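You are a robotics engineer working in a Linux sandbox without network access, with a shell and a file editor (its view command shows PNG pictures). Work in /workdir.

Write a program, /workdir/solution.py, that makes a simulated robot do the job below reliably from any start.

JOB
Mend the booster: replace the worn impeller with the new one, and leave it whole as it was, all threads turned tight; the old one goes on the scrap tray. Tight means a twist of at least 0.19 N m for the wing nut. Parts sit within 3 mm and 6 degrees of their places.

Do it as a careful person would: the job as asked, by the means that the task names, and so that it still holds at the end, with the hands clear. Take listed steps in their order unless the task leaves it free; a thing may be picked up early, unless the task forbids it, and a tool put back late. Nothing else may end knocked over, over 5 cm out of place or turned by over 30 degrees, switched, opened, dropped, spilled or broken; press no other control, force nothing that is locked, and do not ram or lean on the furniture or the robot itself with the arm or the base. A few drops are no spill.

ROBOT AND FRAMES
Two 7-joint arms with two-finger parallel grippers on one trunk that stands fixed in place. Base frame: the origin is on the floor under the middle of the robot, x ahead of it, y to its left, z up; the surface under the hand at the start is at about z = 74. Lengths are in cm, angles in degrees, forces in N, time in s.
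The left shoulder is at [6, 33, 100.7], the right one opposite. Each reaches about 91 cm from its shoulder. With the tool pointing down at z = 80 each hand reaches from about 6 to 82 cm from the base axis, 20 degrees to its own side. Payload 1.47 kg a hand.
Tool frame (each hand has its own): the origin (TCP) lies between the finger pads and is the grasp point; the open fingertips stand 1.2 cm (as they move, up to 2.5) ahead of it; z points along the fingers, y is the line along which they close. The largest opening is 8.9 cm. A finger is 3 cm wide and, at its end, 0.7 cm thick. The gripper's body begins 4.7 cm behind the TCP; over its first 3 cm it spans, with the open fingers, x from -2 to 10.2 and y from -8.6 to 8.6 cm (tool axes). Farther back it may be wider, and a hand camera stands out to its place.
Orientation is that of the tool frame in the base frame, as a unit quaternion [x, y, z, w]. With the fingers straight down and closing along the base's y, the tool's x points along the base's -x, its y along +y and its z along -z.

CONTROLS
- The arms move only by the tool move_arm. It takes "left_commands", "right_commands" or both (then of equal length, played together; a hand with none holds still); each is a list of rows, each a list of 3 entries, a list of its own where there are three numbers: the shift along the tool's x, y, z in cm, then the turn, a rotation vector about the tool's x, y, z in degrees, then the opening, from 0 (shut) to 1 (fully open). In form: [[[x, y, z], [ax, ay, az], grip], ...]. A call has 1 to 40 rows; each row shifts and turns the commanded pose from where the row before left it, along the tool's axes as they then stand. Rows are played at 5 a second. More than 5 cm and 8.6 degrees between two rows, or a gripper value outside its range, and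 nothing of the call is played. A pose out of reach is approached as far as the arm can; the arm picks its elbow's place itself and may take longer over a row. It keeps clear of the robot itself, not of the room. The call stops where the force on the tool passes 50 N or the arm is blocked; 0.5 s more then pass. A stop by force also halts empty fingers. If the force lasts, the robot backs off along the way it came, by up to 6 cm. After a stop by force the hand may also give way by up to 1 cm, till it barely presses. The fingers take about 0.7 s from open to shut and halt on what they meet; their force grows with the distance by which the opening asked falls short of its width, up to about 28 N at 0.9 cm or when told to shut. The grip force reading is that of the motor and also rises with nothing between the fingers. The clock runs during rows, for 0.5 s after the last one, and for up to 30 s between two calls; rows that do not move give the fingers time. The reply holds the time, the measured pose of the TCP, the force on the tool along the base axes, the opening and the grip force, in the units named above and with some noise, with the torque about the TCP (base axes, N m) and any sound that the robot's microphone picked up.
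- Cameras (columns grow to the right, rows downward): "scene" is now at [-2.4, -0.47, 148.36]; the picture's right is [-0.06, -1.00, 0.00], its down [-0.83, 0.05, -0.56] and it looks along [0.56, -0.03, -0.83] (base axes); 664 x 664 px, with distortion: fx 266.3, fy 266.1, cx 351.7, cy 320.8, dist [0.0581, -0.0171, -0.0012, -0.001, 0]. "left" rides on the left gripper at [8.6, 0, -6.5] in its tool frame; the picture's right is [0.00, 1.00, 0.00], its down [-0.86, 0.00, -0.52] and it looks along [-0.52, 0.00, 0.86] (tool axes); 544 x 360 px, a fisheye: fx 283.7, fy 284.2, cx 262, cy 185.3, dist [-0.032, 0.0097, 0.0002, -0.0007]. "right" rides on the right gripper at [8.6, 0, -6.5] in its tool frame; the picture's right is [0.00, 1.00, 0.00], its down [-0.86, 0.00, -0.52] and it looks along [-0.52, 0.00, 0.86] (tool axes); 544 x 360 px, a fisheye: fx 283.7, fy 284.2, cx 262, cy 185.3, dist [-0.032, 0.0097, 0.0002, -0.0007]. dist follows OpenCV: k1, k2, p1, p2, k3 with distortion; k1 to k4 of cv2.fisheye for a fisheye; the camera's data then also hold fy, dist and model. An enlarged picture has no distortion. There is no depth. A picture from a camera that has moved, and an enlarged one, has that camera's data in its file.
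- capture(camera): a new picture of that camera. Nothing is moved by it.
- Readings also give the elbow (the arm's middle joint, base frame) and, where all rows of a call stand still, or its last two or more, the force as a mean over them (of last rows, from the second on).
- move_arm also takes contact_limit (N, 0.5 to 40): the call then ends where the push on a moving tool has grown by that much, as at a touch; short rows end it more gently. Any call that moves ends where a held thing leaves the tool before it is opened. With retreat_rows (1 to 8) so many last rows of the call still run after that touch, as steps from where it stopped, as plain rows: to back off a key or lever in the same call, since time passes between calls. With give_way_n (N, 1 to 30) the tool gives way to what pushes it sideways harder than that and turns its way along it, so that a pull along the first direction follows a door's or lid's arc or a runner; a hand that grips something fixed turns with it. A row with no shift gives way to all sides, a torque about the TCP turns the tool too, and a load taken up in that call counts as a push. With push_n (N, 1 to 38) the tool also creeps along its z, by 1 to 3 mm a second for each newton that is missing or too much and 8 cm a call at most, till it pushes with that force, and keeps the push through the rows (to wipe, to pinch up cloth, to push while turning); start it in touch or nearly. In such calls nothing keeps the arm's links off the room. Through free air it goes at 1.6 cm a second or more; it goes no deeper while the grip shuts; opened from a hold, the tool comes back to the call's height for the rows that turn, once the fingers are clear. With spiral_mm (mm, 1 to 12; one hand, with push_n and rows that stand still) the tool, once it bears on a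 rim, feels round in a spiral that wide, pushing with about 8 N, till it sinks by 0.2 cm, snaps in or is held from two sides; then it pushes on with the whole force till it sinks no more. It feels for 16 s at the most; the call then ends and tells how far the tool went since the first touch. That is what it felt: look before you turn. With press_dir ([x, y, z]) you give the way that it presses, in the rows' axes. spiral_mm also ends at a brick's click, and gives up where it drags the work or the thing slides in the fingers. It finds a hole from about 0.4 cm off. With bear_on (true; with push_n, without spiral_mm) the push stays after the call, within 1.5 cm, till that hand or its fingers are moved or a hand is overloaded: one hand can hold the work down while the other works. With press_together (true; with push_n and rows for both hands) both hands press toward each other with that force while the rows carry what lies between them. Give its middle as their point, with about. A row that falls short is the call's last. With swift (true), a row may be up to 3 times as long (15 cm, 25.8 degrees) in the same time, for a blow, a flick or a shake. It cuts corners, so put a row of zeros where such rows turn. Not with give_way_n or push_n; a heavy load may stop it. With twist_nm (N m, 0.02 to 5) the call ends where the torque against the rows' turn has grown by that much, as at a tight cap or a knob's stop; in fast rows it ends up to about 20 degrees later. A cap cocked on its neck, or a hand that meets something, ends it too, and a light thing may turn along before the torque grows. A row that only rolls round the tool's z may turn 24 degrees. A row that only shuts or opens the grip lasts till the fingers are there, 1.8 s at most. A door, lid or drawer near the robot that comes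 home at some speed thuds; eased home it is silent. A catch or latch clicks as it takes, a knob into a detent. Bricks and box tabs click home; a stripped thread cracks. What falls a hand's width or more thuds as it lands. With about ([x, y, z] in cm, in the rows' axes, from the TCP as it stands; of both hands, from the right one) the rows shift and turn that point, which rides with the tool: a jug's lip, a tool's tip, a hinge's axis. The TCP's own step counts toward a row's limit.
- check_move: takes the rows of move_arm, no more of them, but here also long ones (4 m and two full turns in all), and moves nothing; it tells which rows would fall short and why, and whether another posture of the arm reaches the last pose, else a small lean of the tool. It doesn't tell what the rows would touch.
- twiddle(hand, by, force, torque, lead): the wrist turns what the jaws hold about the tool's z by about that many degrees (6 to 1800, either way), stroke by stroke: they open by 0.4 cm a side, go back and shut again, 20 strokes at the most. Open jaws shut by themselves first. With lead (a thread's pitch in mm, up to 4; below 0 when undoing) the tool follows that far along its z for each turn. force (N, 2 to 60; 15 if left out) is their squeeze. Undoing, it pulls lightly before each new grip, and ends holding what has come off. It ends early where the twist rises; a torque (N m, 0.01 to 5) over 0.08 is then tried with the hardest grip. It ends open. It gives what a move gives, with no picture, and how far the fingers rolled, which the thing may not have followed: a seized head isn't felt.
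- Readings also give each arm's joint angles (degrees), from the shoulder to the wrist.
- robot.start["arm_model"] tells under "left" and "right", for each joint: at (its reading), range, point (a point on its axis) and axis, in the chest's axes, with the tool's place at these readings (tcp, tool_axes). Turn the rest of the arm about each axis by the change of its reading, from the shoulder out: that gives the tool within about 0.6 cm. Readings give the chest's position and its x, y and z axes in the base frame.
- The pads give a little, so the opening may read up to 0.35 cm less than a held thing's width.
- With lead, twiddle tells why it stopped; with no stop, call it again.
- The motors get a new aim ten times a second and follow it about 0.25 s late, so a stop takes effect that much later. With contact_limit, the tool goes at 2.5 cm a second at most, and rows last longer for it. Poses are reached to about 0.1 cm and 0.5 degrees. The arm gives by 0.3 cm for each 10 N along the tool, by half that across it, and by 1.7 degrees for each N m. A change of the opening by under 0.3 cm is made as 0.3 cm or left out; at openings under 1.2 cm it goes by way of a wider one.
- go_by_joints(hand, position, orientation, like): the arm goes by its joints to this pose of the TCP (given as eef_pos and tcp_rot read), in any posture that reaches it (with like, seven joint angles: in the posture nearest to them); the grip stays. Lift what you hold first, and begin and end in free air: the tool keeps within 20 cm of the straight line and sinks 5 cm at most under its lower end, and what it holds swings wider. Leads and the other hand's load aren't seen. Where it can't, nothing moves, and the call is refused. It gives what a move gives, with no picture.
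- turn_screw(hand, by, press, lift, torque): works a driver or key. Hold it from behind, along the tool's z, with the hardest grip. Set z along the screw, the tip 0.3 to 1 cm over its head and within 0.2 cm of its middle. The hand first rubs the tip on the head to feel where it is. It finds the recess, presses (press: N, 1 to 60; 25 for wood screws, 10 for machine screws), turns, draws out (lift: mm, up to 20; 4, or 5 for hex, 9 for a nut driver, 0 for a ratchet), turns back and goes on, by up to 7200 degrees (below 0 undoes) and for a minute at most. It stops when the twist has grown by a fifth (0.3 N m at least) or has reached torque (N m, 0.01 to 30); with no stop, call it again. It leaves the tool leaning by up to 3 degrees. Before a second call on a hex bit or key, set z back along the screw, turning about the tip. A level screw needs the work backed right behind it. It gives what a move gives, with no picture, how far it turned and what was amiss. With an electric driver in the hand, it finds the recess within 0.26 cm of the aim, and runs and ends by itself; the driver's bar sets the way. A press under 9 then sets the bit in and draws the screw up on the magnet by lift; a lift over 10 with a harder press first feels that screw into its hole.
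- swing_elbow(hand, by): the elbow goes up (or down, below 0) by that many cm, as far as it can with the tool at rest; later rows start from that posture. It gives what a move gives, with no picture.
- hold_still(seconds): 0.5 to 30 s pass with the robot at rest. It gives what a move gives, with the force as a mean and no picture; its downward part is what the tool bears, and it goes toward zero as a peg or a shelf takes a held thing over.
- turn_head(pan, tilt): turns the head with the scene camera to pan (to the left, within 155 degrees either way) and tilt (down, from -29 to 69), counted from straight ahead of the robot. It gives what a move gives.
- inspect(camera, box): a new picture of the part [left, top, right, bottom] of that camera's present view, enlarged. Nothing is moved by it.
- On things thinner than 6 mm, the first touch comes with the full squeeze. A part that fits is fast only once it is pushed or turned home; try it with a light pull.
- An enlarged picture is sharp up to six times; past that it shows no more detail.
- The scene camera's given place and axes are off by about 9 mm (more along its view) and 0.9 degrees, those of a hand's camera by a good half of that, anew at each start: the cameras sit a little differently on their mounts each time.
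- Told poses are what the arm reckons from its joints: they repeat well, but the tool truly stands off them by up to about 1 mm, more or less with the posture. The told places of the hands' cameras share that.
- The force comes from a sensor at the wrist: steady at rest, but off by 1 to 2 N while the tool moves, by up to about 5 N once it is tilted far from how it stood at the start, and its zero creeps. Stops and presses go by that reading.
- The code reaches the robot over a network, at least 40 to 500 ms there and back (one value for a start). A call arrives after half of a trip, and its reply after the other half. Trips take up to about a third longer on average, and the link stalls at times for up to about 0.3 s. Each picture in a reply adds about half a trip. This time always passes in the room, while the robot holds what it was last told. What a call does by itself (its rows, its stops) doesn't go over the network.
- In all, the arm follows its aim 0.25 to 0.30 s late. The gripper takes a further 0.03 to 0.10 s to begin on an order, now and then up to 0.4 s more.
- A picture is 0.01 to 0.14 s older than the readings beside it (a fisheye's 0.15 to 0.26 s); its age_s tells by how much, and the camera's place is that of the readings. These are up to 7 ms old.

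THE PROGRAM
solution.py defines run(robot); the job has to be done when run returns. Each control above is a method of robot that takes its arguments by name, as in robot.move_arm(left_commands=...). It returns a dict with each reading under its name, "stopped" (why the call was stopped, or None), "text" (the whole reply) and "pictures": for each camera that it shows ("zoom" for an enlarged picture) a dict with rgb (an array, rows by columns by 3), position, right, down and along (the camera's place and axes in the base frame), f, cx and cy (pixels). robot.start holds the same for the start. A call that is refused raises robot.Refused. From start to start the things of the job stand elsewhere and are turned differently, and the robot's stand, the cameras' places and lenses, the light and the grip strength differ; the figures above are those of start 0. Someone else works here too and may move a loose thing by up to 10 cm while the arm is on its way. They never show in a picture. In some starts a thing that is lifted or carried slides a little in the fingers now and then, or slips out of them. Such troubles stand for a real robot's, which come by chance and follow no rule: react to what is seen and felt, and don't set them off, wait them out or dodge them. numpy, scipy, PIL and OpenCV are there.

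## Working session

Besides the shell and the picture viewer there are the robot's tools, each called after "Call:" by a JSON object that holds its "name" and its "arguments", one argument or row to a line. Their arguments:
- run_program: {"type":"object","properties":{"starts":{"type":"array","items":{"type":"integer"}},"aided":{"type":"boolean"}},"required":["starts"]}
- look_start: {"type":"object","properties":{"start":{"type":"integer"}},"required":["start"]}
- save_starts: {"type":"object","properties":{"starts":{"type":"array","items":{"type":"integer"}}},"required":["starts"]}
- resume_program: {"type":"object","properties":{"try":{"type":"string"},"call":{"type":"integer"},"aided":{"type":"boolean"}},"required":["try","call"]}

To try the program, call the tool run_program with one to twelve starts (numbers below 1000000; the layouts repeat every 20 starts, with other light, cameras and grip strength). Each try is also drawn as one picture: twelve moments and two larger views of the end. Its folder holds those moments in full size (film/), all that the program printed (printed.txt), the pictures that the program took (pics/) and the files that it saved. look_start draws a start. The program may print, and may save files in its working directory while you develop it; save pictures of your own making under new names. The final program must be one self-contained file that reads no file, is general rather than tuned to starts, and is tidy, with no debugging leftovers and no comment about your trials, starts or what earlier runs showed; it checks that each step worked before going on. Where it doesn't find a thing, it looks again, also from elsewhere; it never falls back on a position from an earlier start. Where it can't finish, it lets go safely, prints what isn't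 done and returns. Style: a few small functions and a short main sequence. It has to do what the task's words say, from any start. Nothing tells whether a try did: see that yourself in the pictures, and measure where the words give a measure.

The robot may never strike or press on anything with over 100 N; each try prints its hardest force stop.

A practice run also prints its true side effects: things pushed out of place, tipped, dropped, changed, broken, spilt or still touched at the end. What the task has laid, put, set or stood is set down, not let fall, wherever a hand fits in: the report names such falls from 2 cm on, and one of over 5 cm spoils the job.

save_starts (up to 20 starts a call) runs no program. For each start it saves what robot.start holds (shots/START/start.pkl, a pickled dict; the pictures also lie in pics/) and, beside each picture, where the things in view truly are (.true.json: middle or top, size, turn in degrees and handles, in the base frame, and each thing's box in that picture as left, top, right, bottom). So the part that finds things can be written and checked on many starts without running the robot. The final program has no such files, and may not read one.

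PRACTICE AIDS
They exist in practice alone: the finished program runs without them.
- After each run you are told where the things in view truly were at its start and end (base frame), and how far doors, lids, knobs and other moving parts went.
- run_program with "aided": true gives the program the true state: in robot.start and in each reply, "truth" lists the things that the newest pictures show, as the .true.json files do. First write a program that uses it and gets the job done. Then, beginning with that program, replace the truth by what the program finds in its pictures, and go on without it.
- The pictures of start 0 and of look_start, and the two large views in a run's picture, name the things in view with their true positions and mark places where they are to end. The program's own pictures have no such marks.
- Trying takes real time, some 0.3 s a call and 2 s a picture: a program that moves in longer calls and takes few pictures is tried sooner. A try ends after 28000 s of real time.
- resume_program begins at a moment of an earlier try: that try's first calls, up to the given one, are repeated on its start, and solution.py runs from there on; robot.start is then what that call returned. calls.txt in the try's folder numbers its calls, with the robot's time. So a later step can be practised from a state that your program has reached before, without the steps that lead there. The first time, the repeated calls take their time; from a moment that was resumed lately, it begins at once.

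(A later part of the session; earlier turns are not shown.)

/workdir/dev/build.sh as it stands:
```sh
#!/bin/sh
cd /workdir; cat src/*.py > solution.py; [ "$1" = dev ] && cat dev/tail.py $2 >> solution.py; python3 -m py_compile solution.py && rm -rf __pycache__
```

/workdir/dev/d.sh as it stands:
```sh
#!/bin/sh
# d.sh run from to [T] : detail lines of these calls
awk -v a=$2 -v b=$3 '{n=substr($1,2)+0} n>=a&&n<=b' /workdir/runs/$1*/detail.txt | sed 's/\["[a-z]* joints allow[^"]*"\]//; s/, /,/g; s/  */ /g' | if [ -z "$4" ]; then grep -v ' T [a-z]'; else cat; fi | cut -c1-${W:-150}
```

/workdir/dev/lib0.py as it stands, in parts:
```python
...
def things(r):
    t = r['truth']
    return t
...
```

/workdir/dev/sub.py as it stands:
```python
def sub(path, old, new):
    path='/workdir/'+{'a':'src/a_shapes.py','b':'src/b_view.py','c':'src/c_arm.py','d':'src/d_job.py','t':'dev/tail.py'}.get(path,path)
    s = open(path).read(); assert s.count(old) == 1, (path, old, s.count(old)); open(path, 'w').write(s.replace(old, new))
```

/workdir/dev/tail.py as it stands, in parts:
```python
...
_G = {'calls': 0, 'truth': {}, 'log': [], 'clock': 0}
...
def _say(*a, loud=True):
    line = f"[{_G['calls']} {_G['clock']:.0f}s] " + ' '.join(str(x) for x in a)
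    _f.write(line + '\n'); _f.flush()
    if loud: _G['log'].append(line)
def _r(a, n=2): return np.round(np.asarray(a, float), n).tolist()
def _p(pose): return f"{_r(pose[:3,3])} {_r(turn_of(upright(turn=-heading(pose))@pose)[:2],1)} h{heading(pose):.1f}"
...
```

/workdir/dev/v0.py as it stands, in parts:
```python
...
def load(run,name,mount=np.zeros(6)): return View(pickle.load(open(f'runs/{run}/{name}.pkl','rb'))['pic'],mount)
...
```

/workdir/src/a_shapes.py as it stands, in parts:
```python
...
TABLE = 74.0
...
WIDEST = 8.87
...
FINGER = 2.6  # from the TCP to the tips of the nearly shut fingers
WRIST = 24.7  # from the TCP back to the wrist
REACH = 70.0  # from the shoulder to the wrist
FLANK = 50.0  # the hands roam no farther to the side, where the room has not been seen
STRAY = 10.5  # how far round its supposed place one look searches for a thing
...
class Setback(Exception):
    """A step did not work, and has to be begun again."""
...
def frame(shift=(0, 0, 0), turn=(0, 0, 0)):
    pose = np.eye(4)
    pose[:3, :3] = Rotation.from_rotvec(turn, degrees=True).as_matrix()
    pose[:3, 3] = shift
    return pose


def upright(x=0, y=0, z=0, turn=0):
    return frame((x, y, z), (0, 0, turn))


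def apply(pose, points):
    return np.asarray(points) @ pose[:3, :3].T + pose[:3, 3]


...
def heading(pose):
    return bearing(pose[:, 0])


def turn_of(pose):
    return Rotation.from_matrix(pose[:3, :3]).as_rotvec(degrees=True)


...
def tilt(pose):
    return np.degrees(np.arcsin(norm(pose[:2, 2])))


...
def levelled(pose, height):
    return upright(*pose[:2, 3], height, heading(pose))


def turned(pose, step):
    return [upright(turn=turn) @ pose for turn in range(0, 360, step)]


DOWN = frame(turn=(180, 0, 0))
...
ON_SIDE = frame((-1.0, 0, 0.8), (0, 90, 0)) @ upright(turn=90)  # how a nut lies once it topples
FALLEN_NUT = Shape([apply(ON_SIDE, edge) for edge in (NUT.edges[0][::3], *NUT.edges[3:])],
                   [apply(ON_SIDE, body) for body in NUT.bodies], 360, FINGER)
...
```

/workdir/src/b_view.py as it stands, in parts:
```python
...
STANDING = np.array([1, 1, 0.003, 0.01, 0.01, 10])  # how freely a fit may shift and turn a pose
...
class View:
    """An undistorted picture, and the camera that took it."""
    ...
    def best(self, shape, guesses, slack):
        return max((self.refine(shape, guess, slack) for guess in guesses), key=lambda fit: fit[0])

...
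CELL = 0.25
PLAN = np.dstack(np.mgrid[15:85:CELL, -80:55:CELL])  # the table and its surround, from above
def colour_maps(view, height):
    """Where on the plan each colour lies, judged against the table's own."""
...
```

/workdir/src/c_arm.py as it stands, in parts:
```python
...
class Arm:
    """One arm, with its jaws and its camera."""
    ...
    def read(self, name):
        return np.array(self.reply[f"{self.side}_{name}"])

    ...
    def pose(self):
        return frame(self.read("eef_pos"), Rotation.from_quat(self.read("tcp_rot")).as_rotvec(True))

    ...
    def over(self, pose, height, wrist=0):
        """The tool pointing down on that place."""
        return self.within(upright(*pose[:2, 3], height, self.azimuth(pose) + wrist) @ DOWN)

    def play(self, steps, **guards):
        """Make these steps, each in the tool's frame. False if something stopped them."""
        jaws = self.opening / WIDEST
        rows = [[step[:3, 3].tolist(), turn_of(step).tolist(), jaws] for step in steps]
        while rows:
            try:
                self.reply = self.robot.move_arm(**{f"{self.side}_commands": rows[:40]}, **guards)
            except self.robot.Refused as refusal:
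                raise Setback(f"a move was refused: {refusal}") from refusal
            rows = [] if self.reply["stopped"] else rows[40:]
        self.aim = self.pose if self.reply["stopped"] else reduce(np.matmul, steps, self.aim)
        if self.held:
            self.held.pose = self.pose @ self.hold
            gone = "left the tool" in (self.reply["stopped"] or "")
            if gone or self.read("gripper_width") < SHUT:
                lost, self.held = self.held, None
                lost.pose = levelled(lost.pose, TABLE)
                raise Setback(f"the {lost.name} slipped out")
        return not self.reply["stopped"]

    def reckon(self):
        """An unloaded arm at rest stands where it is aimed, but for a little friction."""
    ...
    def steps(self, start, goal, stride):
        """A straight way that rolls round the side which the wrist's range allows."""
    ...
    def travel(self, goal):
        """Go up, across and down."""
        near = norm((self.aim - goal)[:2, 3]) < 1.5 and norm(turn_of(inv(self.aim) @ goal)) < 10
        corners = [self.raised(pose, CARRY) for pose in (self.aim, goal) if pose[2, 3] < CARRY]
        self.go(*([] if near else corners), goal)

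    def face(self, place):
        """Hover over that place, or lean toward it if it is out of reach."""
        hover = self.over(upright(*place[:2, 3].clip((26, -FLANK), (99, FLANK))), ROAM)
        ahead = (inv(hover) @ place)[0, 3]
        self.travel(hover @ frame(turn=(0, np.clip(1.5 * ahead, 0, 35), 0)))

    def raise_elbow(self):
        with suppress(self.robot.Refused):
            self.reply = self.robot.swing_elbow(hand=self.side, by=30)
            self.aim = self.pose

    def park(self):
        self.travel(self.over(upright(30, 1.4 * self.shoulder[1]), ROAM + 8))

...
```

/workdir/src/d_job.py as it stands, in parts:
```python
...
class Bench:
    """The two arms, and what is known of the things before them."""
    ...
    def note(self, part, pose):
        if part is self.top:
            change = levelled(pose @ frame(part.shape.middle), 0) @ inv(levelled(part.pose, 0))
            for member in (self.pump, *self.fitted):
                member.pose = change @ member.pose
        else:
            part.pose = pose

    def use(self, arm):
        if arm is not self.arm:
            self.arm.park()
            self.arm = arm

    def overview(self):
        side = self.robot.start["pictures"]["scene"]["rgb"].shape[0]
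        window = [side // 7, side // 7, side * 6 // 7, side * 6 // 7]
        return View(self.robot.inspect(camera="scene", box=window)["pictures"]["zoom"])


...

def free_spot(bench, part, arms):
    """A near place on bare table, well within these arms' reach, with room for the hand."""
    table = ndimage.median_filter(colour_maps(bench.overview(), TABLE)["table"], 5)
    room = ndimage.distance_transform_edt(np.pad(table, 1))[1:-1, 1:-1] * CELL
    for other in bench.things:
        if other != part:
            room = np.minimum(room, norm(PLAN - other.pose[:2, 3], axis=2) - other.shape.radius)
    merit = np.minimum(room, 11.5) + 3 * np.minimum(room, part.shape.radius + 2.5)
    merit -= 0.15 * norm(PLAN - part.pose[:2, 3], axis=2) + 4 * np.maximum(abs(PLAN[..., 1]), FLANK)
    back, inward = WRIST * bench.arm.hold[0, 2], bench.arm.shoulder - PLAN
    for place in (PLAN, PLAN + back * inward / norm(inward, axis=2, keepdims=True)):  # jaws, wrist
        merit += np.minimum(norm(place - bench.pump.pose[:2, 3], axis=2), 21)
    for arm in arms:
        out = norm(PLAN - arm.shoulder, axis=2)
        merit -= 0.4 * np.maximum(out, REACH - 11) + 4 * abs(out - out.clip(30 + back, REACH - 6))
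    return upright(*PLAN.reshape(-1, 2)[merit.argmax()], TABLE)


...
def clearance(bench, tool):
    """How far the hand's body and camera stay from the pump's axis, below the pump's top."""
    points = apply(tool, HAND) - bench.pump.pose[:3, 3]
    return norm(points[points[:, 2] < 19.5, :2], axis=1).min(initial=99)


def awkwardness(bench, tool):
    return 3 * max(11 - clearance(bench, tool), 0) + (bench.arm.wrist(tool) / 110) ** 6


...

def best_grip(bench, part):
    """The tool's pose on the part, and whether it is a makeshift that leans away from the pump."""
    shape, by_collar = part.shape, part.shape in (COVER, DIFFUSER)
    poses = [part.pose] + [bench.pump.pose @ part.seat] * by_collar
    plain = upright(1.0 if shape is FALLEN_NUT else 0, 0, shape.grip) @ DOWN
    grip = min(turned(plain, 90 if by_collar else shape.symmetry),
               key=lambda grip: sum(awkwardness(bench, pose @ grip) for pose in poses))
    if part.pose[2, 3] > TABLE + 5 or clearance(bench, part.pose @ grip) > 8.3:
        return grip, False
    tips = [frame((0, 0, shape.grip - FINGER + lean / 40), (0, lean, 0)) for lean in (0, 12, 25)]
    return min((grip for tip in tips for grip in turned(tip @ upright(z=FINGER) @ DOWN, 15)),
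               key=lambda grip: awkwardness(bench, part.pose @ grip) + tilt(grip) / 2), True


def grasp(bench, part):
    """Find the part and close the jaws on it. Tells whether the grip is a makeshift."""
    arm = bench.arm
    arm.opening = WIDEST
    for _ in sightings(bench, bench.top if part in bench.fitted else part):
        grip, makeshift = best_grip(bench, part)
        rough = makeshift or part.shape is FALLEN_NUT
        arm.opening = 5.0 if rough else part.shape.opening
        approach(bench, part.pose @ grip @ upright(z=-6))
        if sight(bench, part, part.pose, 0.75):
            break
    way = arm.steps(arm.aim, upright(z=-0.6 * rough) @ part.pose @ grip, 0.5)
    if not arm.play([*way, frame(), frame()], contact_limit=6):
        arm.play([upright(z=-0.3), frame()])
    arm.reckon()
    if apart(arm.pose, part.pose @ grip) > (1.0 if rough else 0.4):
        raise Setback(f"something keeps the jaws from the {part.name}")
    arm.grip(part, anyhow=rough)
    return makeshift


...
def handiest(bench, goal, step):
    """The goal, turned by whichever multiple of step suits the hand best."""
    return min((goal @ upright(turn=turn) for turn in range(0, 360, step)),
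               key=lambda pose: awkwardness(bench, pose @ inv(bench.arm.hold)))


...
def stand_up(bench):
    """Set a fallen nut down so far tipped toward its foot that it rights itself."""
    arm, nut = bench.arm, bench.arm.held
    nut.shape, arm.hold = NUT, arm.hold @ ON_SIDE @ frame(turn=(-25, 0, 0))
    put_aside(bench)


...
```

View /tmp/c44.png

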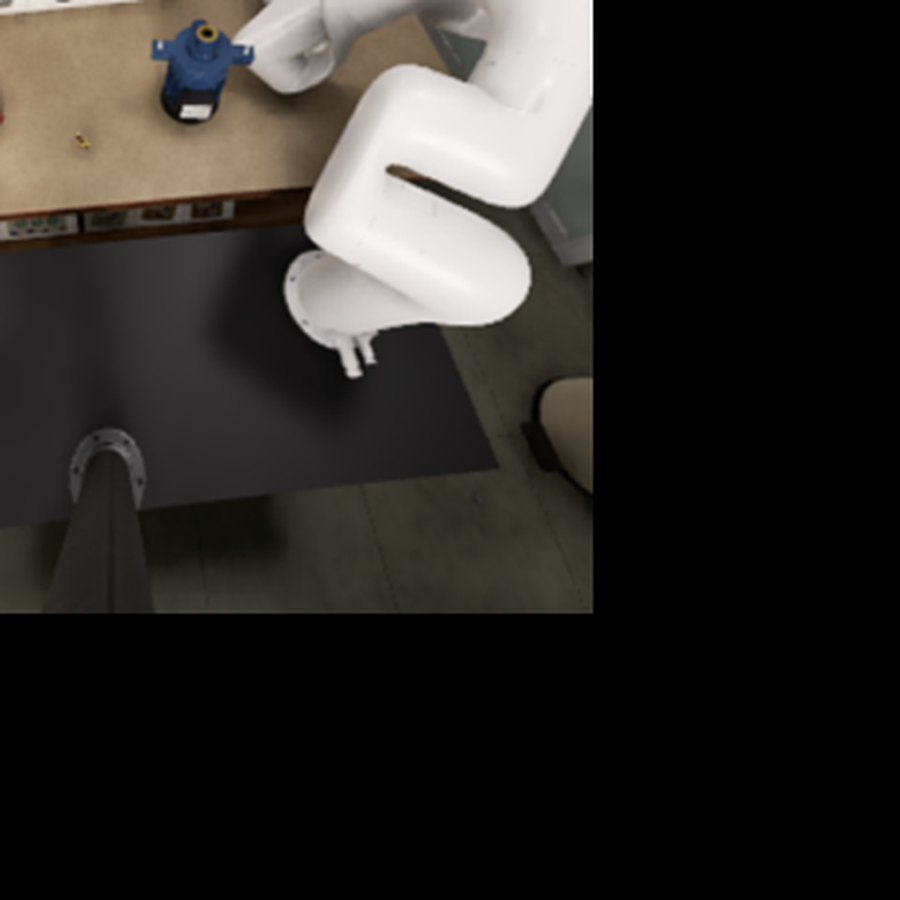

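```bash
cd /workdir
grep -h "blocked" runs/0[12]*/detail.txt | sed 's/.*stopped in row [0-9]* //' | cut -c1-70 | sort | uniq -c
cat > dev/x3.py <<'EOF'
def _main(robot):
    b = Bench(robot); b.use(b.right); arm = b.right
    m = robot.start['arm_model']['right']; chest = np.array(robot.start['chest position'])
    b.pump.pose = upright(60, -24.2, TABLE)
    def wristc():
        T = np.eye(4)
        for k in range(4):
            p, a = np.array(m['point'][k]), np.array(m['axis'][k])
            T = T @ frame(p) @ frame(turn=a / norm(a) * (arm.read('joint angles')[k] - m['at'][k])) @ frame(-p)
        return apply(T, m['point'][4]) + chest
    for xy, ws in (((38, -36), (-60, 60, -90)), ((42, -8), (0, -45, -60, -90, -120, 60, 90)), ((48, 10), (0, -45, -60, -90, 45, 60))):
        for w in ws:
            tool = arm.over(upright(*xy), 83, w) @ frame(turn=(0, 60, 0))
            try:
                arm.face(upright(*xy))
                if clearance(b, tool) < 11: _say('P', xy, w, 'skip'); continue
                arm.travel(tool)
                _say('P', xy, w, 'wrist-tcp', _r(wristc() - arm.pose[:3, 3], 1), _r(arm.read('joint angles'), 0), _r(arm.read('elbow'), 0))
            except Setback as e:
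                _say('P', xy, w, e, _r(arm.read('joint angles'), 0)); arm.raise_elbow()
    arm.park()
    print('\n'.join(l for l in _G['log'] if '] P' in l))
EOF
dev/build.sh dev dev/x3.py
```

```text
      9 (right hand): the arm was blocked (forearm on something outside); the 
      2 (right hand): the arm was blocked (hand on something outside); the com
      1 (right hand): the arm was blocked; the commanded pose is now the measu
```

Call:
{"name": "run_program", "arguments": {
  "starts": [12],
  "aided": true
}}

```text
start 12: the program ran to its end; ended at 131 s after 30 calls; force stops 0; side effects: none; picture: runs/029_start12/film.png
truly, at the start (base frame, cm): booster pump middle [60.1, -24.2, 82.2], turned -72.0 degrees; new impeller middle [55.2, -43.5, 75.6], turned -93.0 degrees; casing cover middle [59.9, -24.3, 90.8], turned -72.0 degrees; wing nut middle [57.8, -18.0, 90.3], turned -72.0 degrees; wing nut middle [62.0, -30.6, 90.3], turned -72.0 degrees; scrap tray middle [63.2, 23.3, 75.1], turned 153.0 degrees
truly, at the end (base frame, cm): booster pump middle [60.1, -24.2, 82.2], turned -72.0 degrees; new impeller middle [55.2, -43.5, 75.6], turned -93.0 degrees; casing cover middle [59.9, -24.3, 90.8], turned -72.0 degrees; wing nut middle [57.8, -18.0, 90.3], turned -72.0 degrees; wing nut middle [62.0, -30.6, 90.3], turned -72.0 degrees; scrap tray middle [63.2, 23.3, 75.1], turned 153.0 degrees
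[3 16s] P (38, -36) -60 wrist-tcp [-11.8, 14.8, 17.5] [-57.0, -28.0, 88.0, 162.0, -55.0, 40.0, 144.0] [3.0, -19.0, 127.0]
[5 25s] P (38, -36) 60 wrist-tcp [-18.9, -13.8, 10.9] [39.0, -75.0, -107.0, 163.0, -39.0, 31.0, -77.0] [-13.0, -55.0, 107.0]
[7 34s] P (38, -36) -90 wrist-tcp [-0.6, 17.9, 18.5] [-23.0, 20.0, 51.0, 139.0, -58.0, 88.0, 163.0] [20.0, -34.0, 127.0]
[9 44s] P (42, -8) 0 wrist-tcp [-20.6, -14.4, 5.7] [37.0, 29.0, -3.0, 164.0, -0.0, -73.0, 1.0] [21.0, -22.0, 124.0]
[11 52s] P (42, -8) -45 wrist-tcp [-20.2, -2.9, 15.8] [-42.0, -61.0, 97.0, 154.0, -41.0, -3.0, 122.0] [-10.0, -12.0, 114.0]
[13 60s] P (42, -8) -60 wrist-tcp [-17.9, 4.3, 18.0] [-1.0, 27.0, 62.0, 140.0, -92.0, 81.0, 150.0] [21.0, -29.0, 126.0]
[15 70s] P (42, -8) -90 wrist-tcp [-12.8, 12.9, 18.3] [25.0, 33.0, 39.0, 117.0, -66.0, 93.0, 155.0] [22.0, -22.0, 123.0]
[17 80s] P (42, -8) -120 wrist-tcp [-3.9, 17.6, 18.5] [32.0, 44.0, 28.0, 93.0, -47.0, 106.0, 161.0] [25.0, -18.0, 118.0]
[18 86s] P (42, -8) 60 skip
[19 87s] P (42, -8) 90 skip
[21 93s] P (48, 10) 0 wrist-tcp [-17.4, -18.2, 5.8] [48.0, 36.0, -3.0, 134.0, -1.0, -50.0, 2.0] [21.0, -17.0, 121.0]
[23 101s] P (48, 10) -45 wrist-tcp [-18.4, -5.2, 17.2] [55.0, 28.0, 4.0, 117.0, -99.0, 49.0, 139.0] [16.0, -18.0, 124.0]
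[25 110s] P (48, 10) -60 wrist-tcp [-19.4, -0.6, 17.0] [62.0, 34.0, 0.0, 108.0, -80.0, 59.0, 135.0] [16.0, -15.0, 122.0]
[27 119s] P (48, 10) -90 wrist-tcp [-17.4, 9.1, 16.6] [67.0, 51.0, -3.0, 78.0, -53.0, 84.0, 131.0] [16.0, -9.0, 115.0]
[28 124s] P (48, 10) 45 skip
[29 126s] P (48, 10) 60 skip
```

```bash
cd /workdir
cd dev && python3 - <<'EOF'
from sub import sub
sub('d', '''def free_spot(bench, part, arms):
    """A near place on bare table, well within these arms' reach, with room for the hand."""
    table = ndimage.median_filter(colour_maps(bench.overview(), TABLE)["table"], 5)
    room = ndimage.distance_transform_edt(np.pad(table, 1))[1:-1, 1:-1] * CELL
    for other in bench.things:
        if other != part:
            room = np.minimum(room, norm(PLAN - other.pose[:2, 3], axis=2) - other.shape.radius)
    merit = np.minimum(room, 11.5) + 3 * np.minimum(room, part.shape.radius + 2.5)
    merit -= 0.15 * norm(PLAN - part.pose[:2, 3], axis=2) + 4 * np.maximum(abs(PLAN[..., 1]), FLANK)
    back, inward = WRIST * bench.arm.hold[0, 2], bench.arm.shoulder - PLAN
    for place in (PLAN, PLAN + back * inward / norm(inward, axis=2, keepdims=True)):  # jaws, wrist
        merit += np.minimum(norm(place - bench.pump.pose[:2, 3], axis=2), 21)
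''', '''def gap(places, things):
    """How far each place lies from the nearest of these things."""
    return np.min([norm(places - it.pose[:2, 3], axis=2) - it.shape.radius for it in things], 0)


def free_spot(bench, part, arms):
    """A near place on bare table, well within these arms' reach, with room for hand and wrist."""
    table = ndimage.median_filter(colour_maps(bench.overview(), TABLE)["table"], 5)
    bare = ndimage.distance_transform_edt(np.pad(table, 1))[1:-1, 1:-1] * CELL
    others = [thing for thing in bench.things if thing != part]
    room = np.minimum(bare, gap(PLAN, others))
    back, inward = WRIST * bench.arm.hold[0, 2], bench.arm.shoulder - PLAN
    wrist = PLAN + back * inward / norm(inward, axis=2, keepdims=True)
    merit = (room.clip(max=11.5) + 3 * room.clip(max=part.shape.radius + 2.5)
             + 2 * gap(wrist, others).clip(max=9)
             + gap(wrist, [bench.pump]).clip(max=13) + gap(PLAN, [bench.pump]).clip(max=13)
             - 0.15 * gap(PLAN, [part]) - 4 * abs(PLAN[..., 1]).clip(min=FLANK))
''')
sub('d', "        merit -= 0.4 * np.maximum(out, REACH - 11) + 4", "        merit -= 0.4 * out.clip(min=REACH - 11) + 4")
sub('d', "frame(turn=(-25, 0, 0))", "frame(turn=(-30, 0, 0))")
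sub('d', "upright(z=-0.6 * rough)", "upright(z=-0.9 * rough)")
sub('d', '''    return min((grip for tip in tips for grip in turned(tip @ upright(z=FINGER) @ DOWN, 15)),
               key=lambda grip: awkwardness(bench, part.pose @ grip) + tilt(grip) / 2), True
''', '''    return makeshift_grip(bench, part), True
''')
sub('d', '''    tips = [frame((0, 0, shape.grip - FINGER + lean / 40), (0, lean, 0)) for lean in (0, 12, 25)]
''', '')
sub('d', '''def best_grip(bench, part):
    """The tool's pose on the part, and whether it is a makeshift that leans away from the pump."""
''', '''def makeshift_grip(bench, part):
    """A grip for a part that lies close by the pump: turned or leant no more than it has to be."""
    def drawback(grip):
        askew = abs(np.sin(np.pi * heading(grip) / (part.shape.symmetry % 360 or 90)))
        return awkwardness(bench, part.pose @ grip) + tilt(grip) / 2 + 4 * askew

    low = part.shape.grip - FINGER
    tips = [frame((0, 0, low + lean / 40), (0, lean, 0)) for lean in (0, 12, 25)]
    return min((grip for tip in tips for grip in turned(tip @ upright(z=FINGER) @ DOWN, 15)),
               key=drawback)


def best_grip(bench, part):
    """The tool's pose on the part, and whether it is a makeshift."""
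''')
sub('c', '''                raise Setback(f"the {lost.name} slipped out")
''', '''                raise Setback(f"the {lost.name} slipped out")
        if "leant on" in self.reply["text"]:
            raise Setback(f"the {self.side} arm has met something")
''')
EOF
cd ..; W=140 dev/d.sh 028_start50 254 266 | grep -v "wall"; W=140 dev/d.sh 028_start54 274 288 | grep -v "wall"; W=140 dev/d.sh 028_start55 294 308 | grep -v "wall"
```

```text
[254 546s] r 16 [40.35,-45.42,105.98] [-0.2,0.3] h-19.8 F [-0.3,0.4,0.3] T [-0.07,-0.04,0.0] w 8.9 0.0 J7 2.1 
[255 546s] find DIFFUSER pic 43 1.00 [40.27,-45.47,74.0] [-0.0,-0.0] h-15.2 d [0.03,-0.06,0.0] [-0.0,-0.0,-0.0]
[256 550s] r 10 [40.24,-45.48,83.31] [0.3,0.3] h-15.1 F [0.1,0.3,0.1] T [-0.07,0.02,0.0] w 4.51 0.1 J7 -4.2 
[257 550s] find DIFFUSER pic 44 0.90 [40.24,-45.43,74.0] [-0.0,-0.0] h-15.2 d [-0.04,0.03,-0.0] [-0.0,-0.0,0.0]
[258 554s] r 14 {'contact_limit': 6} [40.25,-45.43,77.35] [0.0,-0.3] h-15.1 F [-0.1,0.1,0.3] T [-0.03,-0.01,-0.01] w 4.51 0.0 J7 -5.8 
[259 556s] r 1 [40.26,-45.44,77.35] [0.0,-0.3] h-15.1 F [-0.1,0.2,0.4] T [-0.04,-0.01,0.0] w 0.0 21.4 J7 -5.8 
[259 556s] !! grasp the jaws missed the diffuser
[259 556s] !! put_on the jaws missed the diffuser
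[260 558s] r 7 [40.27,-45.42,83.33] [0.0,-0.3] h-15.1 F [-0.4,0.4,0.3] T [-0.08,-0.06,0.0] w 0.99 0.1 J7 -3.7 
[262 562s] r 10 [40.41,-45.48,105.98] [-0.2,-0.0] h-15.1 F [-0.1,0.3,0.1] T [-0.05,-0.01,0.0] w 8.9 0.1 J7 -2.3 
[263 565s] r 14 [43.64,-10.44,106.06] [0.1,0.3] h31.1 F [-0.2,0.2,0.1] T [-0.04,-0.03,0.0] w 8.9 0.0 J7 -2.5 
[264 565s] find PUMP pic 45 0.94 [43.59,-10.5,74.0] [0.0,-0.0] h2.6 d [0.05,-0.06,-0.0] [0.0,-0.0,-0.8]
[265 571s] r 14 [40.33,-45.51,105.98] [0.3,0.1] h-19.9 F [-0.2,0.2,0.3] T [-0.05,-0.03,0.0] w 8.9 0.1 J7 1.6 
[266 571s] find DIFFUSER pic 46 0.99 [41.11,-55.22,74.0] [-0.0,-0.0] h-15.2 d [3.4,-9.22,0.0] [-0.0,-0.0,0.0]
[274 536s] r 11 [58.71,-7.81,105.95] [-0.1,0.2] h25.5 F [-0.2,-0.7,0.0] T [0.1,-0.02,0.0] w 8.86 0.0 J7 -0.3 
[275 536s] find NUT pic 44 0.78 [58.77,-7.76,74.0] [-0.0,0.0] h-150.5 d [0.01,-0.04,0.0] [-0.0,0.0,-0.3]
[276 540s] r 10 [58.7,-7.76,82.7] [0.1,0.1] h29.8 F [-0.3,-0.5,-0.1] T [0.07,-0.04,0.0] w 2.45 0.1 J7 -4.4 
[277 540s] find NUT pic 45 0.92 [58.78,-7.8,74.0] [0.0,-0.0] h-151.1 d [0.0,0.04,0.0] [0.0,-0.0,-0.7]
[278 544s] r 14 {'contact_limit': 6} [58.74,-7.79,76.77] [0.1,0.1] h28.8 F [-0.3,-0.3,0.2] T [0.05,-0.04,0.0] w 2.45 0.0 J7 -4.5 
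[279 545s] r 1 [58.73,-7.79,76.77] [0.1,0.1] h28.8 F [-0.2,-0.3,0.0] T [0.06,-0.03,0.0] w 0.0 20.6 J7 -4.5 
[279 545s] !! grasp the jaws missed the right wing nut
[279 545s] !! put_on the jaws missed the right wing nut
[280 547s] r 7 [58.73,-7.77,82.79] [0.3,0.1] h28.7 F [0.0,-0.5,-0.2] T [0.08,-0.01,0.01] w 1.01 0.2 J7 -4.2 
[282 551s] r 10 [58.65,-7.7,105.98] [0.0,-0.0] h28.7 F [-0.2,-0.5,0.0] T [0.08,-0.03,0.0] w 8.89 0.1 J7 -3.3 
[283 553s] r 9 [44.88,-23.52,105.96] [0.0,0.1] h13.7 F [-0.1,-0.3,-0.2] T [0.05,-0.01,0.01] w 8.89 0.0 J7 1.5 
[284 553s] find COVER pic 46 0.88 [44.84,-23.56,88.5] [-0.0,0.0] h4.4 d [-0.06,-0.01,-0.0] [-0.0,0.0,-0.4]
[285 558s] r 9 [58.78,-7.78,105.97] [0.0,0.1] h25.7 F [-0.1,-0.6,-0.2] T [0.1,-0.01,0.0] w 8.89 0.1 J7 -0.1 
[286 558s] find NUT pic 47 0.79 [64.42,-1.98,74.0] [-0.0,0.0] h-143.1 d [-7.75,-2.38,-0.0] [-0.0,-0.0,8.0]
[287 562s] r 12 [64.47,-2.0,82.77] [-0.4,-0.1] h37.0 F [-0.3,-0.6,-0.4] T [0.09,-0.04,0.01] w 2.48 0.0 J7 -8.7 
[288 562s] find NUT pic 48 0.90 [64.38,-1.97,74.0] [-0.0,0.0] h-143.0 d [0.02,-0.03,0.0] [-0.0,0.0,0.1]
[294 593s] r 11 [40.3,-9.03,106.06] [-0.0,0.3] h34.9 F [0.1,0.2,-0.9] T [-0.02,0.01,0.01] w 8.88 0.1 J7 -2.7 ['stops so far: 1,the hardest a
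[295 593s] find COVER pic 48 0.96 [40.25,-9.12,74.0] [0.0,-0.0] h29.9 d [0.03,-0.04,0.0] [0.0,-0.0,-0.0]
[296 598s] r 9 [40.29,-9.1,85.18] [-0.2,0.1] h29.7 F [-0.2,-0.1,-0.8] T [0.01,-0.03,0.01] w 4.03 0.1 J7 5.6 ['stops so far: 1,the hardest at
[297 598s] find COVER pic 49 0.96 [40.22,-9.14,74.0] [-0.0,0.0] h30.0 d [-0.03,-0.0,0.0] [-0.0,0.0,0.1]
[298 604s] r 14 {'contact_limit': 6} [40.25,-9.06,79.19] [-0.3,-0.1] h29.7 F [-0.2,0.2,-0.7] T [-0.03,-0.03,0.01] w 4.03 0.0 J7 9.0 ['stops 
[299 605s] r 1 [40.28,-9.1,79.21] [0.1,0.1] h29.8 F [-0.3,-0.1,-0.6] T [0.0,-0.05,0.01] w 0.0 19.5 J7 8.3 ['stops so far: 1,the hardest at 5
[299 605s] !! grasp the jaws missed the cover
[299 605s] !! put_on the jaws missed the cover
[300 608s] r 7 [40.27,-9.07,85.26] [0.1,0.1] h29.8 F [-0.1,0.0,-0.7] T [0.0,-0.02,0.01] w 1.01 0.2 J7 5.1 ['stops so far: 1,the hardest at 5
[302 611s] r 9 [40.26,-9.1,106.05] [0.1,-0.1] h29.8 F [-0.2,0.1,-0.8] T [-0.01,-0.02,0.01] w 8.88 0.2 J7 2.1 ['stops so far: 1,the hardest a
[303 614s] r 9 [53.99,-24.93,105.98] [-0.1,0.1] h9.8 F [-0.2,0.1,-0.8] T [-0.01,-0.02,0.01] w 8.88 0.1 J7 -0.1 ['stops so far: 1,the hardest
[304 614s] find PUMP pic 50 0.92 [53.95,-24.91,74.0] [0.0,-0.0] h-9.3 d [0.0,0.04,-0.0] [0.0,-0.0,0.1]
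[305 618s] r 9 [40.23,-9.12,105.97] [-0.3,-0.0] h34.9 F [-0.1,-0.1,-0.8] T [0.02,-0.02,0.01] w 8.88 0.1 J7 -2.9 ['stops so far: 1,the hardes
[306 618s] find COVER pic 51 0.97 [50.21,-10.56,74.0] [-0.0,0.0] h33.4 d [7.94,-6.22,-0.0] [-0.0,0.0,3.4]
[307 624s] r 13 [50.3,-10.49,99.99] [0.3,-0.2] h123.5 F [-0.2,0.1,-0.8] T [0.0,-0.03,0.01] w 4.13 0.0 J7 -96.1 ['stops so far: 1,the hardest
[308 631s] r 7 {'contact_limit': 10} [50.23,-10.51,85.23] [0.3,-0.2] h123.5 F [-0.1,0.0,-0.6] T [0.0,-0.01,0.01] w 4.13 0.1 J7 -94.5 ['stops
```

```bash
cd /workdir; W=160 dev/d.sh 028_start51 297 340 | grep -v "wall" | head -60
```

```text
[297 703s] r 7 [55.62,-21.1,99.82] [-0.0,0.5] h-2.7 F [-0.4,0.0,0.1] T [0.01,-0.05,-0.01] w 4.14 0.2 J7 17.6 
[298 703s] find COVER pic 52 0.91 [55.58,-21.17,88.5] [0.0,-0.0] h-1.7 d [-0.05,-0.03,0.0] [0.0,-0.0,0.9]
[299 708s] r 11 [53.59,-42.02,106.03] [-0.1,-0.0] h-10.4 F [-0.3,0.2,0.1] T [-0.02,-0.04,-0.01] w 8.85 0.1 J7 -0.2 
[300 708s] find NUT pic 53 0.85 [53.03,-41.88,73.01] [2.1,-12.9] h164.1 d [0.52,-0.01,-0.99] [2.0,-13.0,-0.4]
[301 715s] r 12 [55.02,-42.15,81.66] [-2.5,13.0] h-16.0 F [-0.1,0.0,0.4] T [0.0,-0.03,-0.01] w 2.43 0.2 J7 7.0 
[302 715s] find NUT pic 54 0.92 [53.42,-41.98,73.94] [-0.1,-0.4] h164.5 d [-0.18,0.02,0.99] [-2.2,12.6,0.3]
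[303 722s] r 13 {'contact_limit': 6} [53.36,-41.99,76.83] [0.0,0.6] h-15.7 F [0.1,0.3,0.1] T [-0.03,0.02,-0.01] w 2.43 0.0 J7 5.7 
[304 723s] r 1 [53.38,-41.99,76.84] [0.0,0.6] h-15.7 F [0.2,0.5,0.3] T [-0.05,0.03,0.0] w 1.6 28.0 J7 5.7 
[304 723s] -> 0.0
[305 728s] r 16 [54.56,-27.83,99.42] [-0.1,0.0] h6.9 F [0.0,0.5,-0.1] T [-0.06,0.02,-0.01] w 1.6 28.0 J7 -0.4 
[306 728s] find STUD pic 55 1.00 [55.49,-27.7,90.4] [-0.0,0.0] h-172.5 d [-0.18,-0.0,-0.0] [-0.0,0.0,0.0]
[306 728s] -> [55.49,-27.7,90.05] [-0.0,0.0] h-172.5
[307 731s] r 9 [55.48,-27.75,94.72] [-0.1,0.5] h7.5 F [-0.1,0.2,0.5] T [-0.02,-0.01,0.0] w 1.6 27.7 J7 -0.3 
[308 734s] r 18 {'contact_limit': 2.5} [55.47,-27.74,93.09] [-0.1,0.5] h7.5 F [-0.6,0.0,0.2] T [0.01,-0.02,0.0] w 1.6 27.6 J7 -0.2 ['stopped in row 13 (right ha
[309 736s] r 1 [55.47,-27.74,93.09] [-0.1,0.5] h7.5 F [-2.2,-0.1,3.7] T [0.0,0.03,0.0] w 1.6 28.3 J7 -0.2 
[310 737s] r 1 [55.46,-27.72,93.08] [-0.1,0.5] h7.5 F [-3.1,-0.2,5.5] T [0.0,0.05,0.0] w 1.6 27.9 J7 -0.2 
[311 738s] r 1 [55.38,-27.74,93.14] [-0.1,0.1] h7.5 F [-0.2,0.4,-0.2] T [-0.06,-0.02,-0.01] w 1.6 28.5 J7 -0.1 
[312 741s] r 8 {'twist_nm': 0.15} [55.54,-27.68,92.95] [0.2,-0.1] h-144.0 F [3.1,0.7,-0.4] T [-0.02,-0.08,-0.01] w 1.6 28.2 J7 150.4 
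[313 742s] r 1 [55.55,-27.69,93.05] [0.1,-0.1] h-143.9 F [0.0,0.5,-0.2] T [-0.06,0.01,-0.01] w 1.6 28.0 J7 150.2 
[314 743s] r 1 [55.55,-27.69,93.34] [0.1,-0.1] h-144.4 F [-0.1,0.4,0.1] T [-0.05,-0.01,-0.01] w 1.6 28.1 J7 150.6 
[315 744s] r 1 [55.54,-27.69,93.64] [0.1,-0.1] h-144.4 F [-0.1,0.1,-0.1] T [0.0,0.0,-0.01] w 1.6 27.8 J7 150.6 
[316 745s] r 1 [55.52,-27.68,93.99] [0.1,-0.1] h-143.8 F [-0.5,0.3,-0.2] T [-0.04,-0.06,-0.01] w 1.6 28.2 J7 150.1 
[316 745s] !! catch_thread the right wing nut does not catch its thread
[316 745s] !! put_on the right wing nut does not catch its thread
[317 746s] r 1 [55.56,-27.69,94.19] [0.1,-0.1] h-143.8 F [-0.6,0.4,-0.1] T [-0.05,-0.08,-0.01] w 1.6 27.2 J7 150.1 
[318 748s] r 1 [55.47,-27.7,94.46] [0.1,-0.1] h-143.8 F [-0.2,0.3,0.4] T [-0.04,-0.02,-0.01] w 1.6 28.3 J7 150.1 
[319 749s] r 1 [55.48,-27.69,94.76] [0.1,-0.1] h-143.8 F [-0.3,0.4,0.0] T [-0.06,-0.02,-0.01] w 1.6 27.8 J7 150.1 
[320 750s] r 1 [55.44,-27.7,95.14] [0.1,-0.1] h-143.8 F [-0.1,0.2,0.0] T [-0.01,-0.01,-0.01] w 1.6 27.7 J7 150.1 
[321 750s] -> [53.25,-42.0,74.0] [0.0,0.0] h0.0
[322 757s] r 27 [53.16,-42.06,80.85] [0.1,0.0] h-15.5 F [-0.5,0.5,0.3] T [-0.06,-0.07,0.0] w 1.6 27.2 J7 2.6 
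[323 759s] r 5 [53.17,-42.07,79.11] [0.1,0.0] h-15.5 F [-0.2,0.1,0.4] T [0.0,-0.02,0.0] w 1.6 27.5 J7 2.3 
[324 764s] r 21 {'contact_limit': 2.5} [53.21,-42.08,76.8] [0.1,0.0] h-15.5 F [-0.5,0.4,0.3] T [-0.04,-0.05,-0.01] w 1.6 27.8 J7 1.8 ['stopped in row 19 (right 
[325 765s] r 1 [53.24,-42.09,76.8] [0.1,-0.1] h-15.6 F [-2.0,0.8,4.2] T [-0.09,-0.02,-0.01] w 1.6 27.9 J7 1.9 
[326 766s] r 1 [53.24,-42.09,76.8] [0.1,0.0] h-15.5 F [-0.3,0.4,0.4] T [-0.05,-0.03,0.0] w 1.6 28.1 J7 1.8 
[327 768s] r 7 [53.19,-42.07,82.8] [0.1,0.0] h-15.5 F [0.1,0.3,0.3] T [-0.03,0.02,-0.01] w 2.58 0.0 J7 2.9 
[328 771s] r 7 [53.18,-42.08,88.79] [0.1,0.0] h-15.5 F [0.1,0.4,-0.1] T [-0.05,0.02,0.0] w 3.61 0.1 J7 3.7 
[330 775s] r 8 [53.18,-41.95,106.06] [0.3,-0.2] h-15.5 F [-0.4,0.1,0.2] T [-0.01,-0.05,-0.01] w 8.89 0.1 J7 4.7 
[331 778s] r 10 [55.53,-21.11,105.9] [-0.4,-0.1] h13.6 F [0.0,0.4,0.1] T [-0.05,0.0,0.0] w 8.89 0.1 J7 0.7 
[332 778s] find COVER pic 57 0.88 [55.65,-21.14,88.5] [0.0,-0.0] h-1.5 d [0.07,0.04,-0.0] [-0.0,0.0,0.2]
[333 784s] r 10 [53.32,-42.01,105.98] [-0.1,-0.0] h-10.8 F [-0.5,0.7,0.2] T [-0.09,-0.06,-0.01] w 8.89 0.0 J7 0.0 
[334 784s] find NUT pic 58 0.77 [53.32,-42.03,74.0] [0.0,0.0] h158.8 d [0.0,-0.06,-0.0] [0.0,0.0,-6.0]
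[335 789s] r 10 [53.35,-42.03,82.72] [-0.1,0.1] h-21.1 F [-0.4,0.4,0.0] T [-0.04,-0.04,0.0] w 2.47 0.0 J7 9.0 
[336 789s] find NUT pic 59 0.84 [53.29,-42.07,74.0] [0.0,-0.0] h158.6 d [0.01,0.05,-0.0] [0.0,-0.0,-0.1]
[337 794s] r 14 {'contact_limit': 6} [53.32,-42.02,76.75] [-0.1,0.1] h-21.2 F [-0.1,0.4,0.2] T [-0.05,-0.01,-0.01] w 2.47 0.0 J7 8.0 
[338 795s] r 1 [53.3,-42.01,76.74] [-0.2,0.1] h-21.6 F [-0.2,0.4,0.5] T [-0.04,-0.01,-0.01] w 1.6 28.0 J7 8.5 
[338 795s] -> 0.0
[339 799s] r 16 [54.64,-27.65,99.24] [-0.3,0.3] h7.3 F [-0.3,0.3,-0.2] T [-0.03,-0.02,0.0] w 1.6 28.2 J7 -0.7 
[340 799s] find STUD pic 60 1.00 [55.49,-27.71,90.4] [-0.0,0.0] h-172.4 d [-0.09,0.03,-0.0] [-0.0,0.0,0.0]
[340 799s] -> [55.49,-27.71,90.05] [-0.0,0.0] h-172.4
```

```bash
cd /workdir/dev && python3 - <<'EOF'
from sub import sub
sub('d', """        if spread > 1 and tilt(pose) < 6 and abs(pose - guess)[2, 3] < 0.35:
            pose = levelled(pose, guess[2, 3])  # a look from afar cannot tell so little
""", "")
sub('b', """        share, pose = self.best(shape, places, STANDING)
""", """        share, pose = self.best(shape, places, STANDING)
        if spread >= STRAY and share >= shape.sure:  # a look from afar cannot tell a slight lean
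            return share, pose
""")
EOF
cat > x4.py <<'EOF'
_rng = None
_drops = {'nut': 0, 'other': 0}
_play = Arm.play
def _play2(self, steps, **guards):
    global _rng
    if _rng is None: _rng = np.random.default_rng(int(self.robot.start['pictures']['scene']['rgb'].astype(np.int64).sum()))
    if self.held and not guards and len(steps) >= 14:
        kind = 'nut' if 'nut' in self.held.name else 'other'
        if _drops[kind] < dict(nut=3, other=1)[kind] and abs(self.hold[0, 2]) < 0.3 and self.held.shape is not FALLEN_NUT and _rng.random() < dict(nut=0.6, other=0.2)[kind]:
            _drops[kind] += 1
            i = int(_rng.integers(3, len(steps) - 8))
            rows = [[s[:3, 3].tolist(), turn_of(s).tolist(), 0.0 if k < i else float(self.read('gripper_width') + 0.6) / WIDEST] for k, s in enumerate(steps[:i + 4])]
            self.reply = self.robot.move_arm(**{f"{self.side}_commands": rows})
            self.aim = self.pose
            _say('!! injected', self.held.name, _p(self.pose))
            return _play(self, [frame()])
    return _play(self, steps, **guards)
Arm.play = _play2
EOF
cd ..; dev/build.sh dev dev/x4.py; awk 'length>100 {print FILENAME":"FNR}' src/*.py
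python3 - <<'EOF'
import pickle, numpy as np, importlib.util, os, sys
os.chdir('/tmp')
src=''.join(open(f'/workdir/src/{n}').read() for n in sorted(os.listdir('/workdir/src')) if n.endswith('.py'))
import types
m=types.ModuleType('m'); sys.modules['m']=m; exec(src, m.__dict__)
class R: pass
r=R(); r.start=pickle.load(open('/workdir/shots/4/start.pkl','rb'))
b=m.Bench(r); b.arm=b.right
b.note(b.cover, m.upright(40,-19.3,88.5,-10))
b.new.pose=m.upright(45.7,-41.3,74.4)
import json, glob
from PIL import Image
j=json.load(open('/workdir/runs/028_start44/pics/176_zoom.json')); j['rgb']=np.array(Image.open('/workdir/runs/028_start44/pics/176_zoom.png').convert('RGB'))
b.overview=lambda: m.View(j)
n=b.nuts[1]; n.pose=m.upright(52,-2,74,159); n.shape=m.FALLEN_NUT
g,ms=m.best_grip(b,n); print(ms, m.heading(g))
b.arm.hold=np.linalg.inv(g); print(m.free_spot(b,n,[b.arm])[:3,3])
n.shape=m.NUT; b.arm.hold=b.arm.hold@m.ON_SIDE@m.frame(turn=(-30,0,0)); s=m.free_spot(b,n,[b.arm]); print(s[:3,3], b.arm.wrist(m.handiest(b,s,15)@np.linalg.inv(b.arm.hold)))
n.shape=m.FALLEN_NUT; n.pose=m.upright(59.5,-14.3,74,149); g,ms=m.best_grip(b,n); print(ms, m.heading(g), m.tilt(g))
EOF
```

```text
Traceback (most recent call last):
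  File "<stdin>", line 13, in <module>
FileNotFoundError: [Errno 2] No such file or directory: '/workdir/runs/028_start44/pics/176_zoom.json'
```

```bash
cd /workdir; cat > dev/t7.py <<'EOF'
import pickle, numpy as np, os, sys, types, json, glob
from PIL import Image
src=''.join(open(f'/workdir/src/{n}').read() for n in sorted(os.listdir('/workdir/src')) if n.endswith('.py'))
m=types.ModuleType('m'); sys.modules['m']=m; exec(src, m.__dict__)
class R: pass
r=R(); r.start=pickle.load(open('/workdir/shots/4/start.pkl','rb'))
b=m.Bench(r); b.arm=b.right
b.note(b.cover, m.upright(40,-19.3,88.5,-10))
b.new.pose=m.upright(45.7,-41.3,74.4)
f='/workdir/runs/028_start44/pics/175_zoom'
j=json.load(open(f+'.json')); j['rgb']=np.array(Image.open(f+'.png').convert('RGB'))
b.overview=lambda: m.View(j)
n=b.nuts[1]; n.pose=m.upright(52,-2,74,159); n.shape=m.FALLEN_NUT
g,ms=m.best_grip(b,n); print(ms, m.heading(g))
b.arm.hold=np.linalg.inv(g); print(m.free_spot(b,n,[b.arm])[:3,3])
n.shape=m.NUT; b.arm.hold=b.arm.hold@m.ON_SIDE@m.frame(turn=(-30,0,0)); s=m.free_spot(b,n,[b.arm]); print(s[:3,3], b.arm.wrist(m.handiest(b,s,15)@np.linalg.inv(b.arm.hold)))
n.shape=m.FALLEN_NUT; n.pose=m.upright(59.5,-14.3,74,149); g,ms=m.best_grip(b,n); print(ms, m.heading(g), m.tilt(g))
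EOF
python3 dev/t7.py
```

```text
False 0.0
[48.25  6.75 74.  ]
[37.  8. 74.] -7.993792784015881
True -90.00000000000001 7.016709298534876e-15
```

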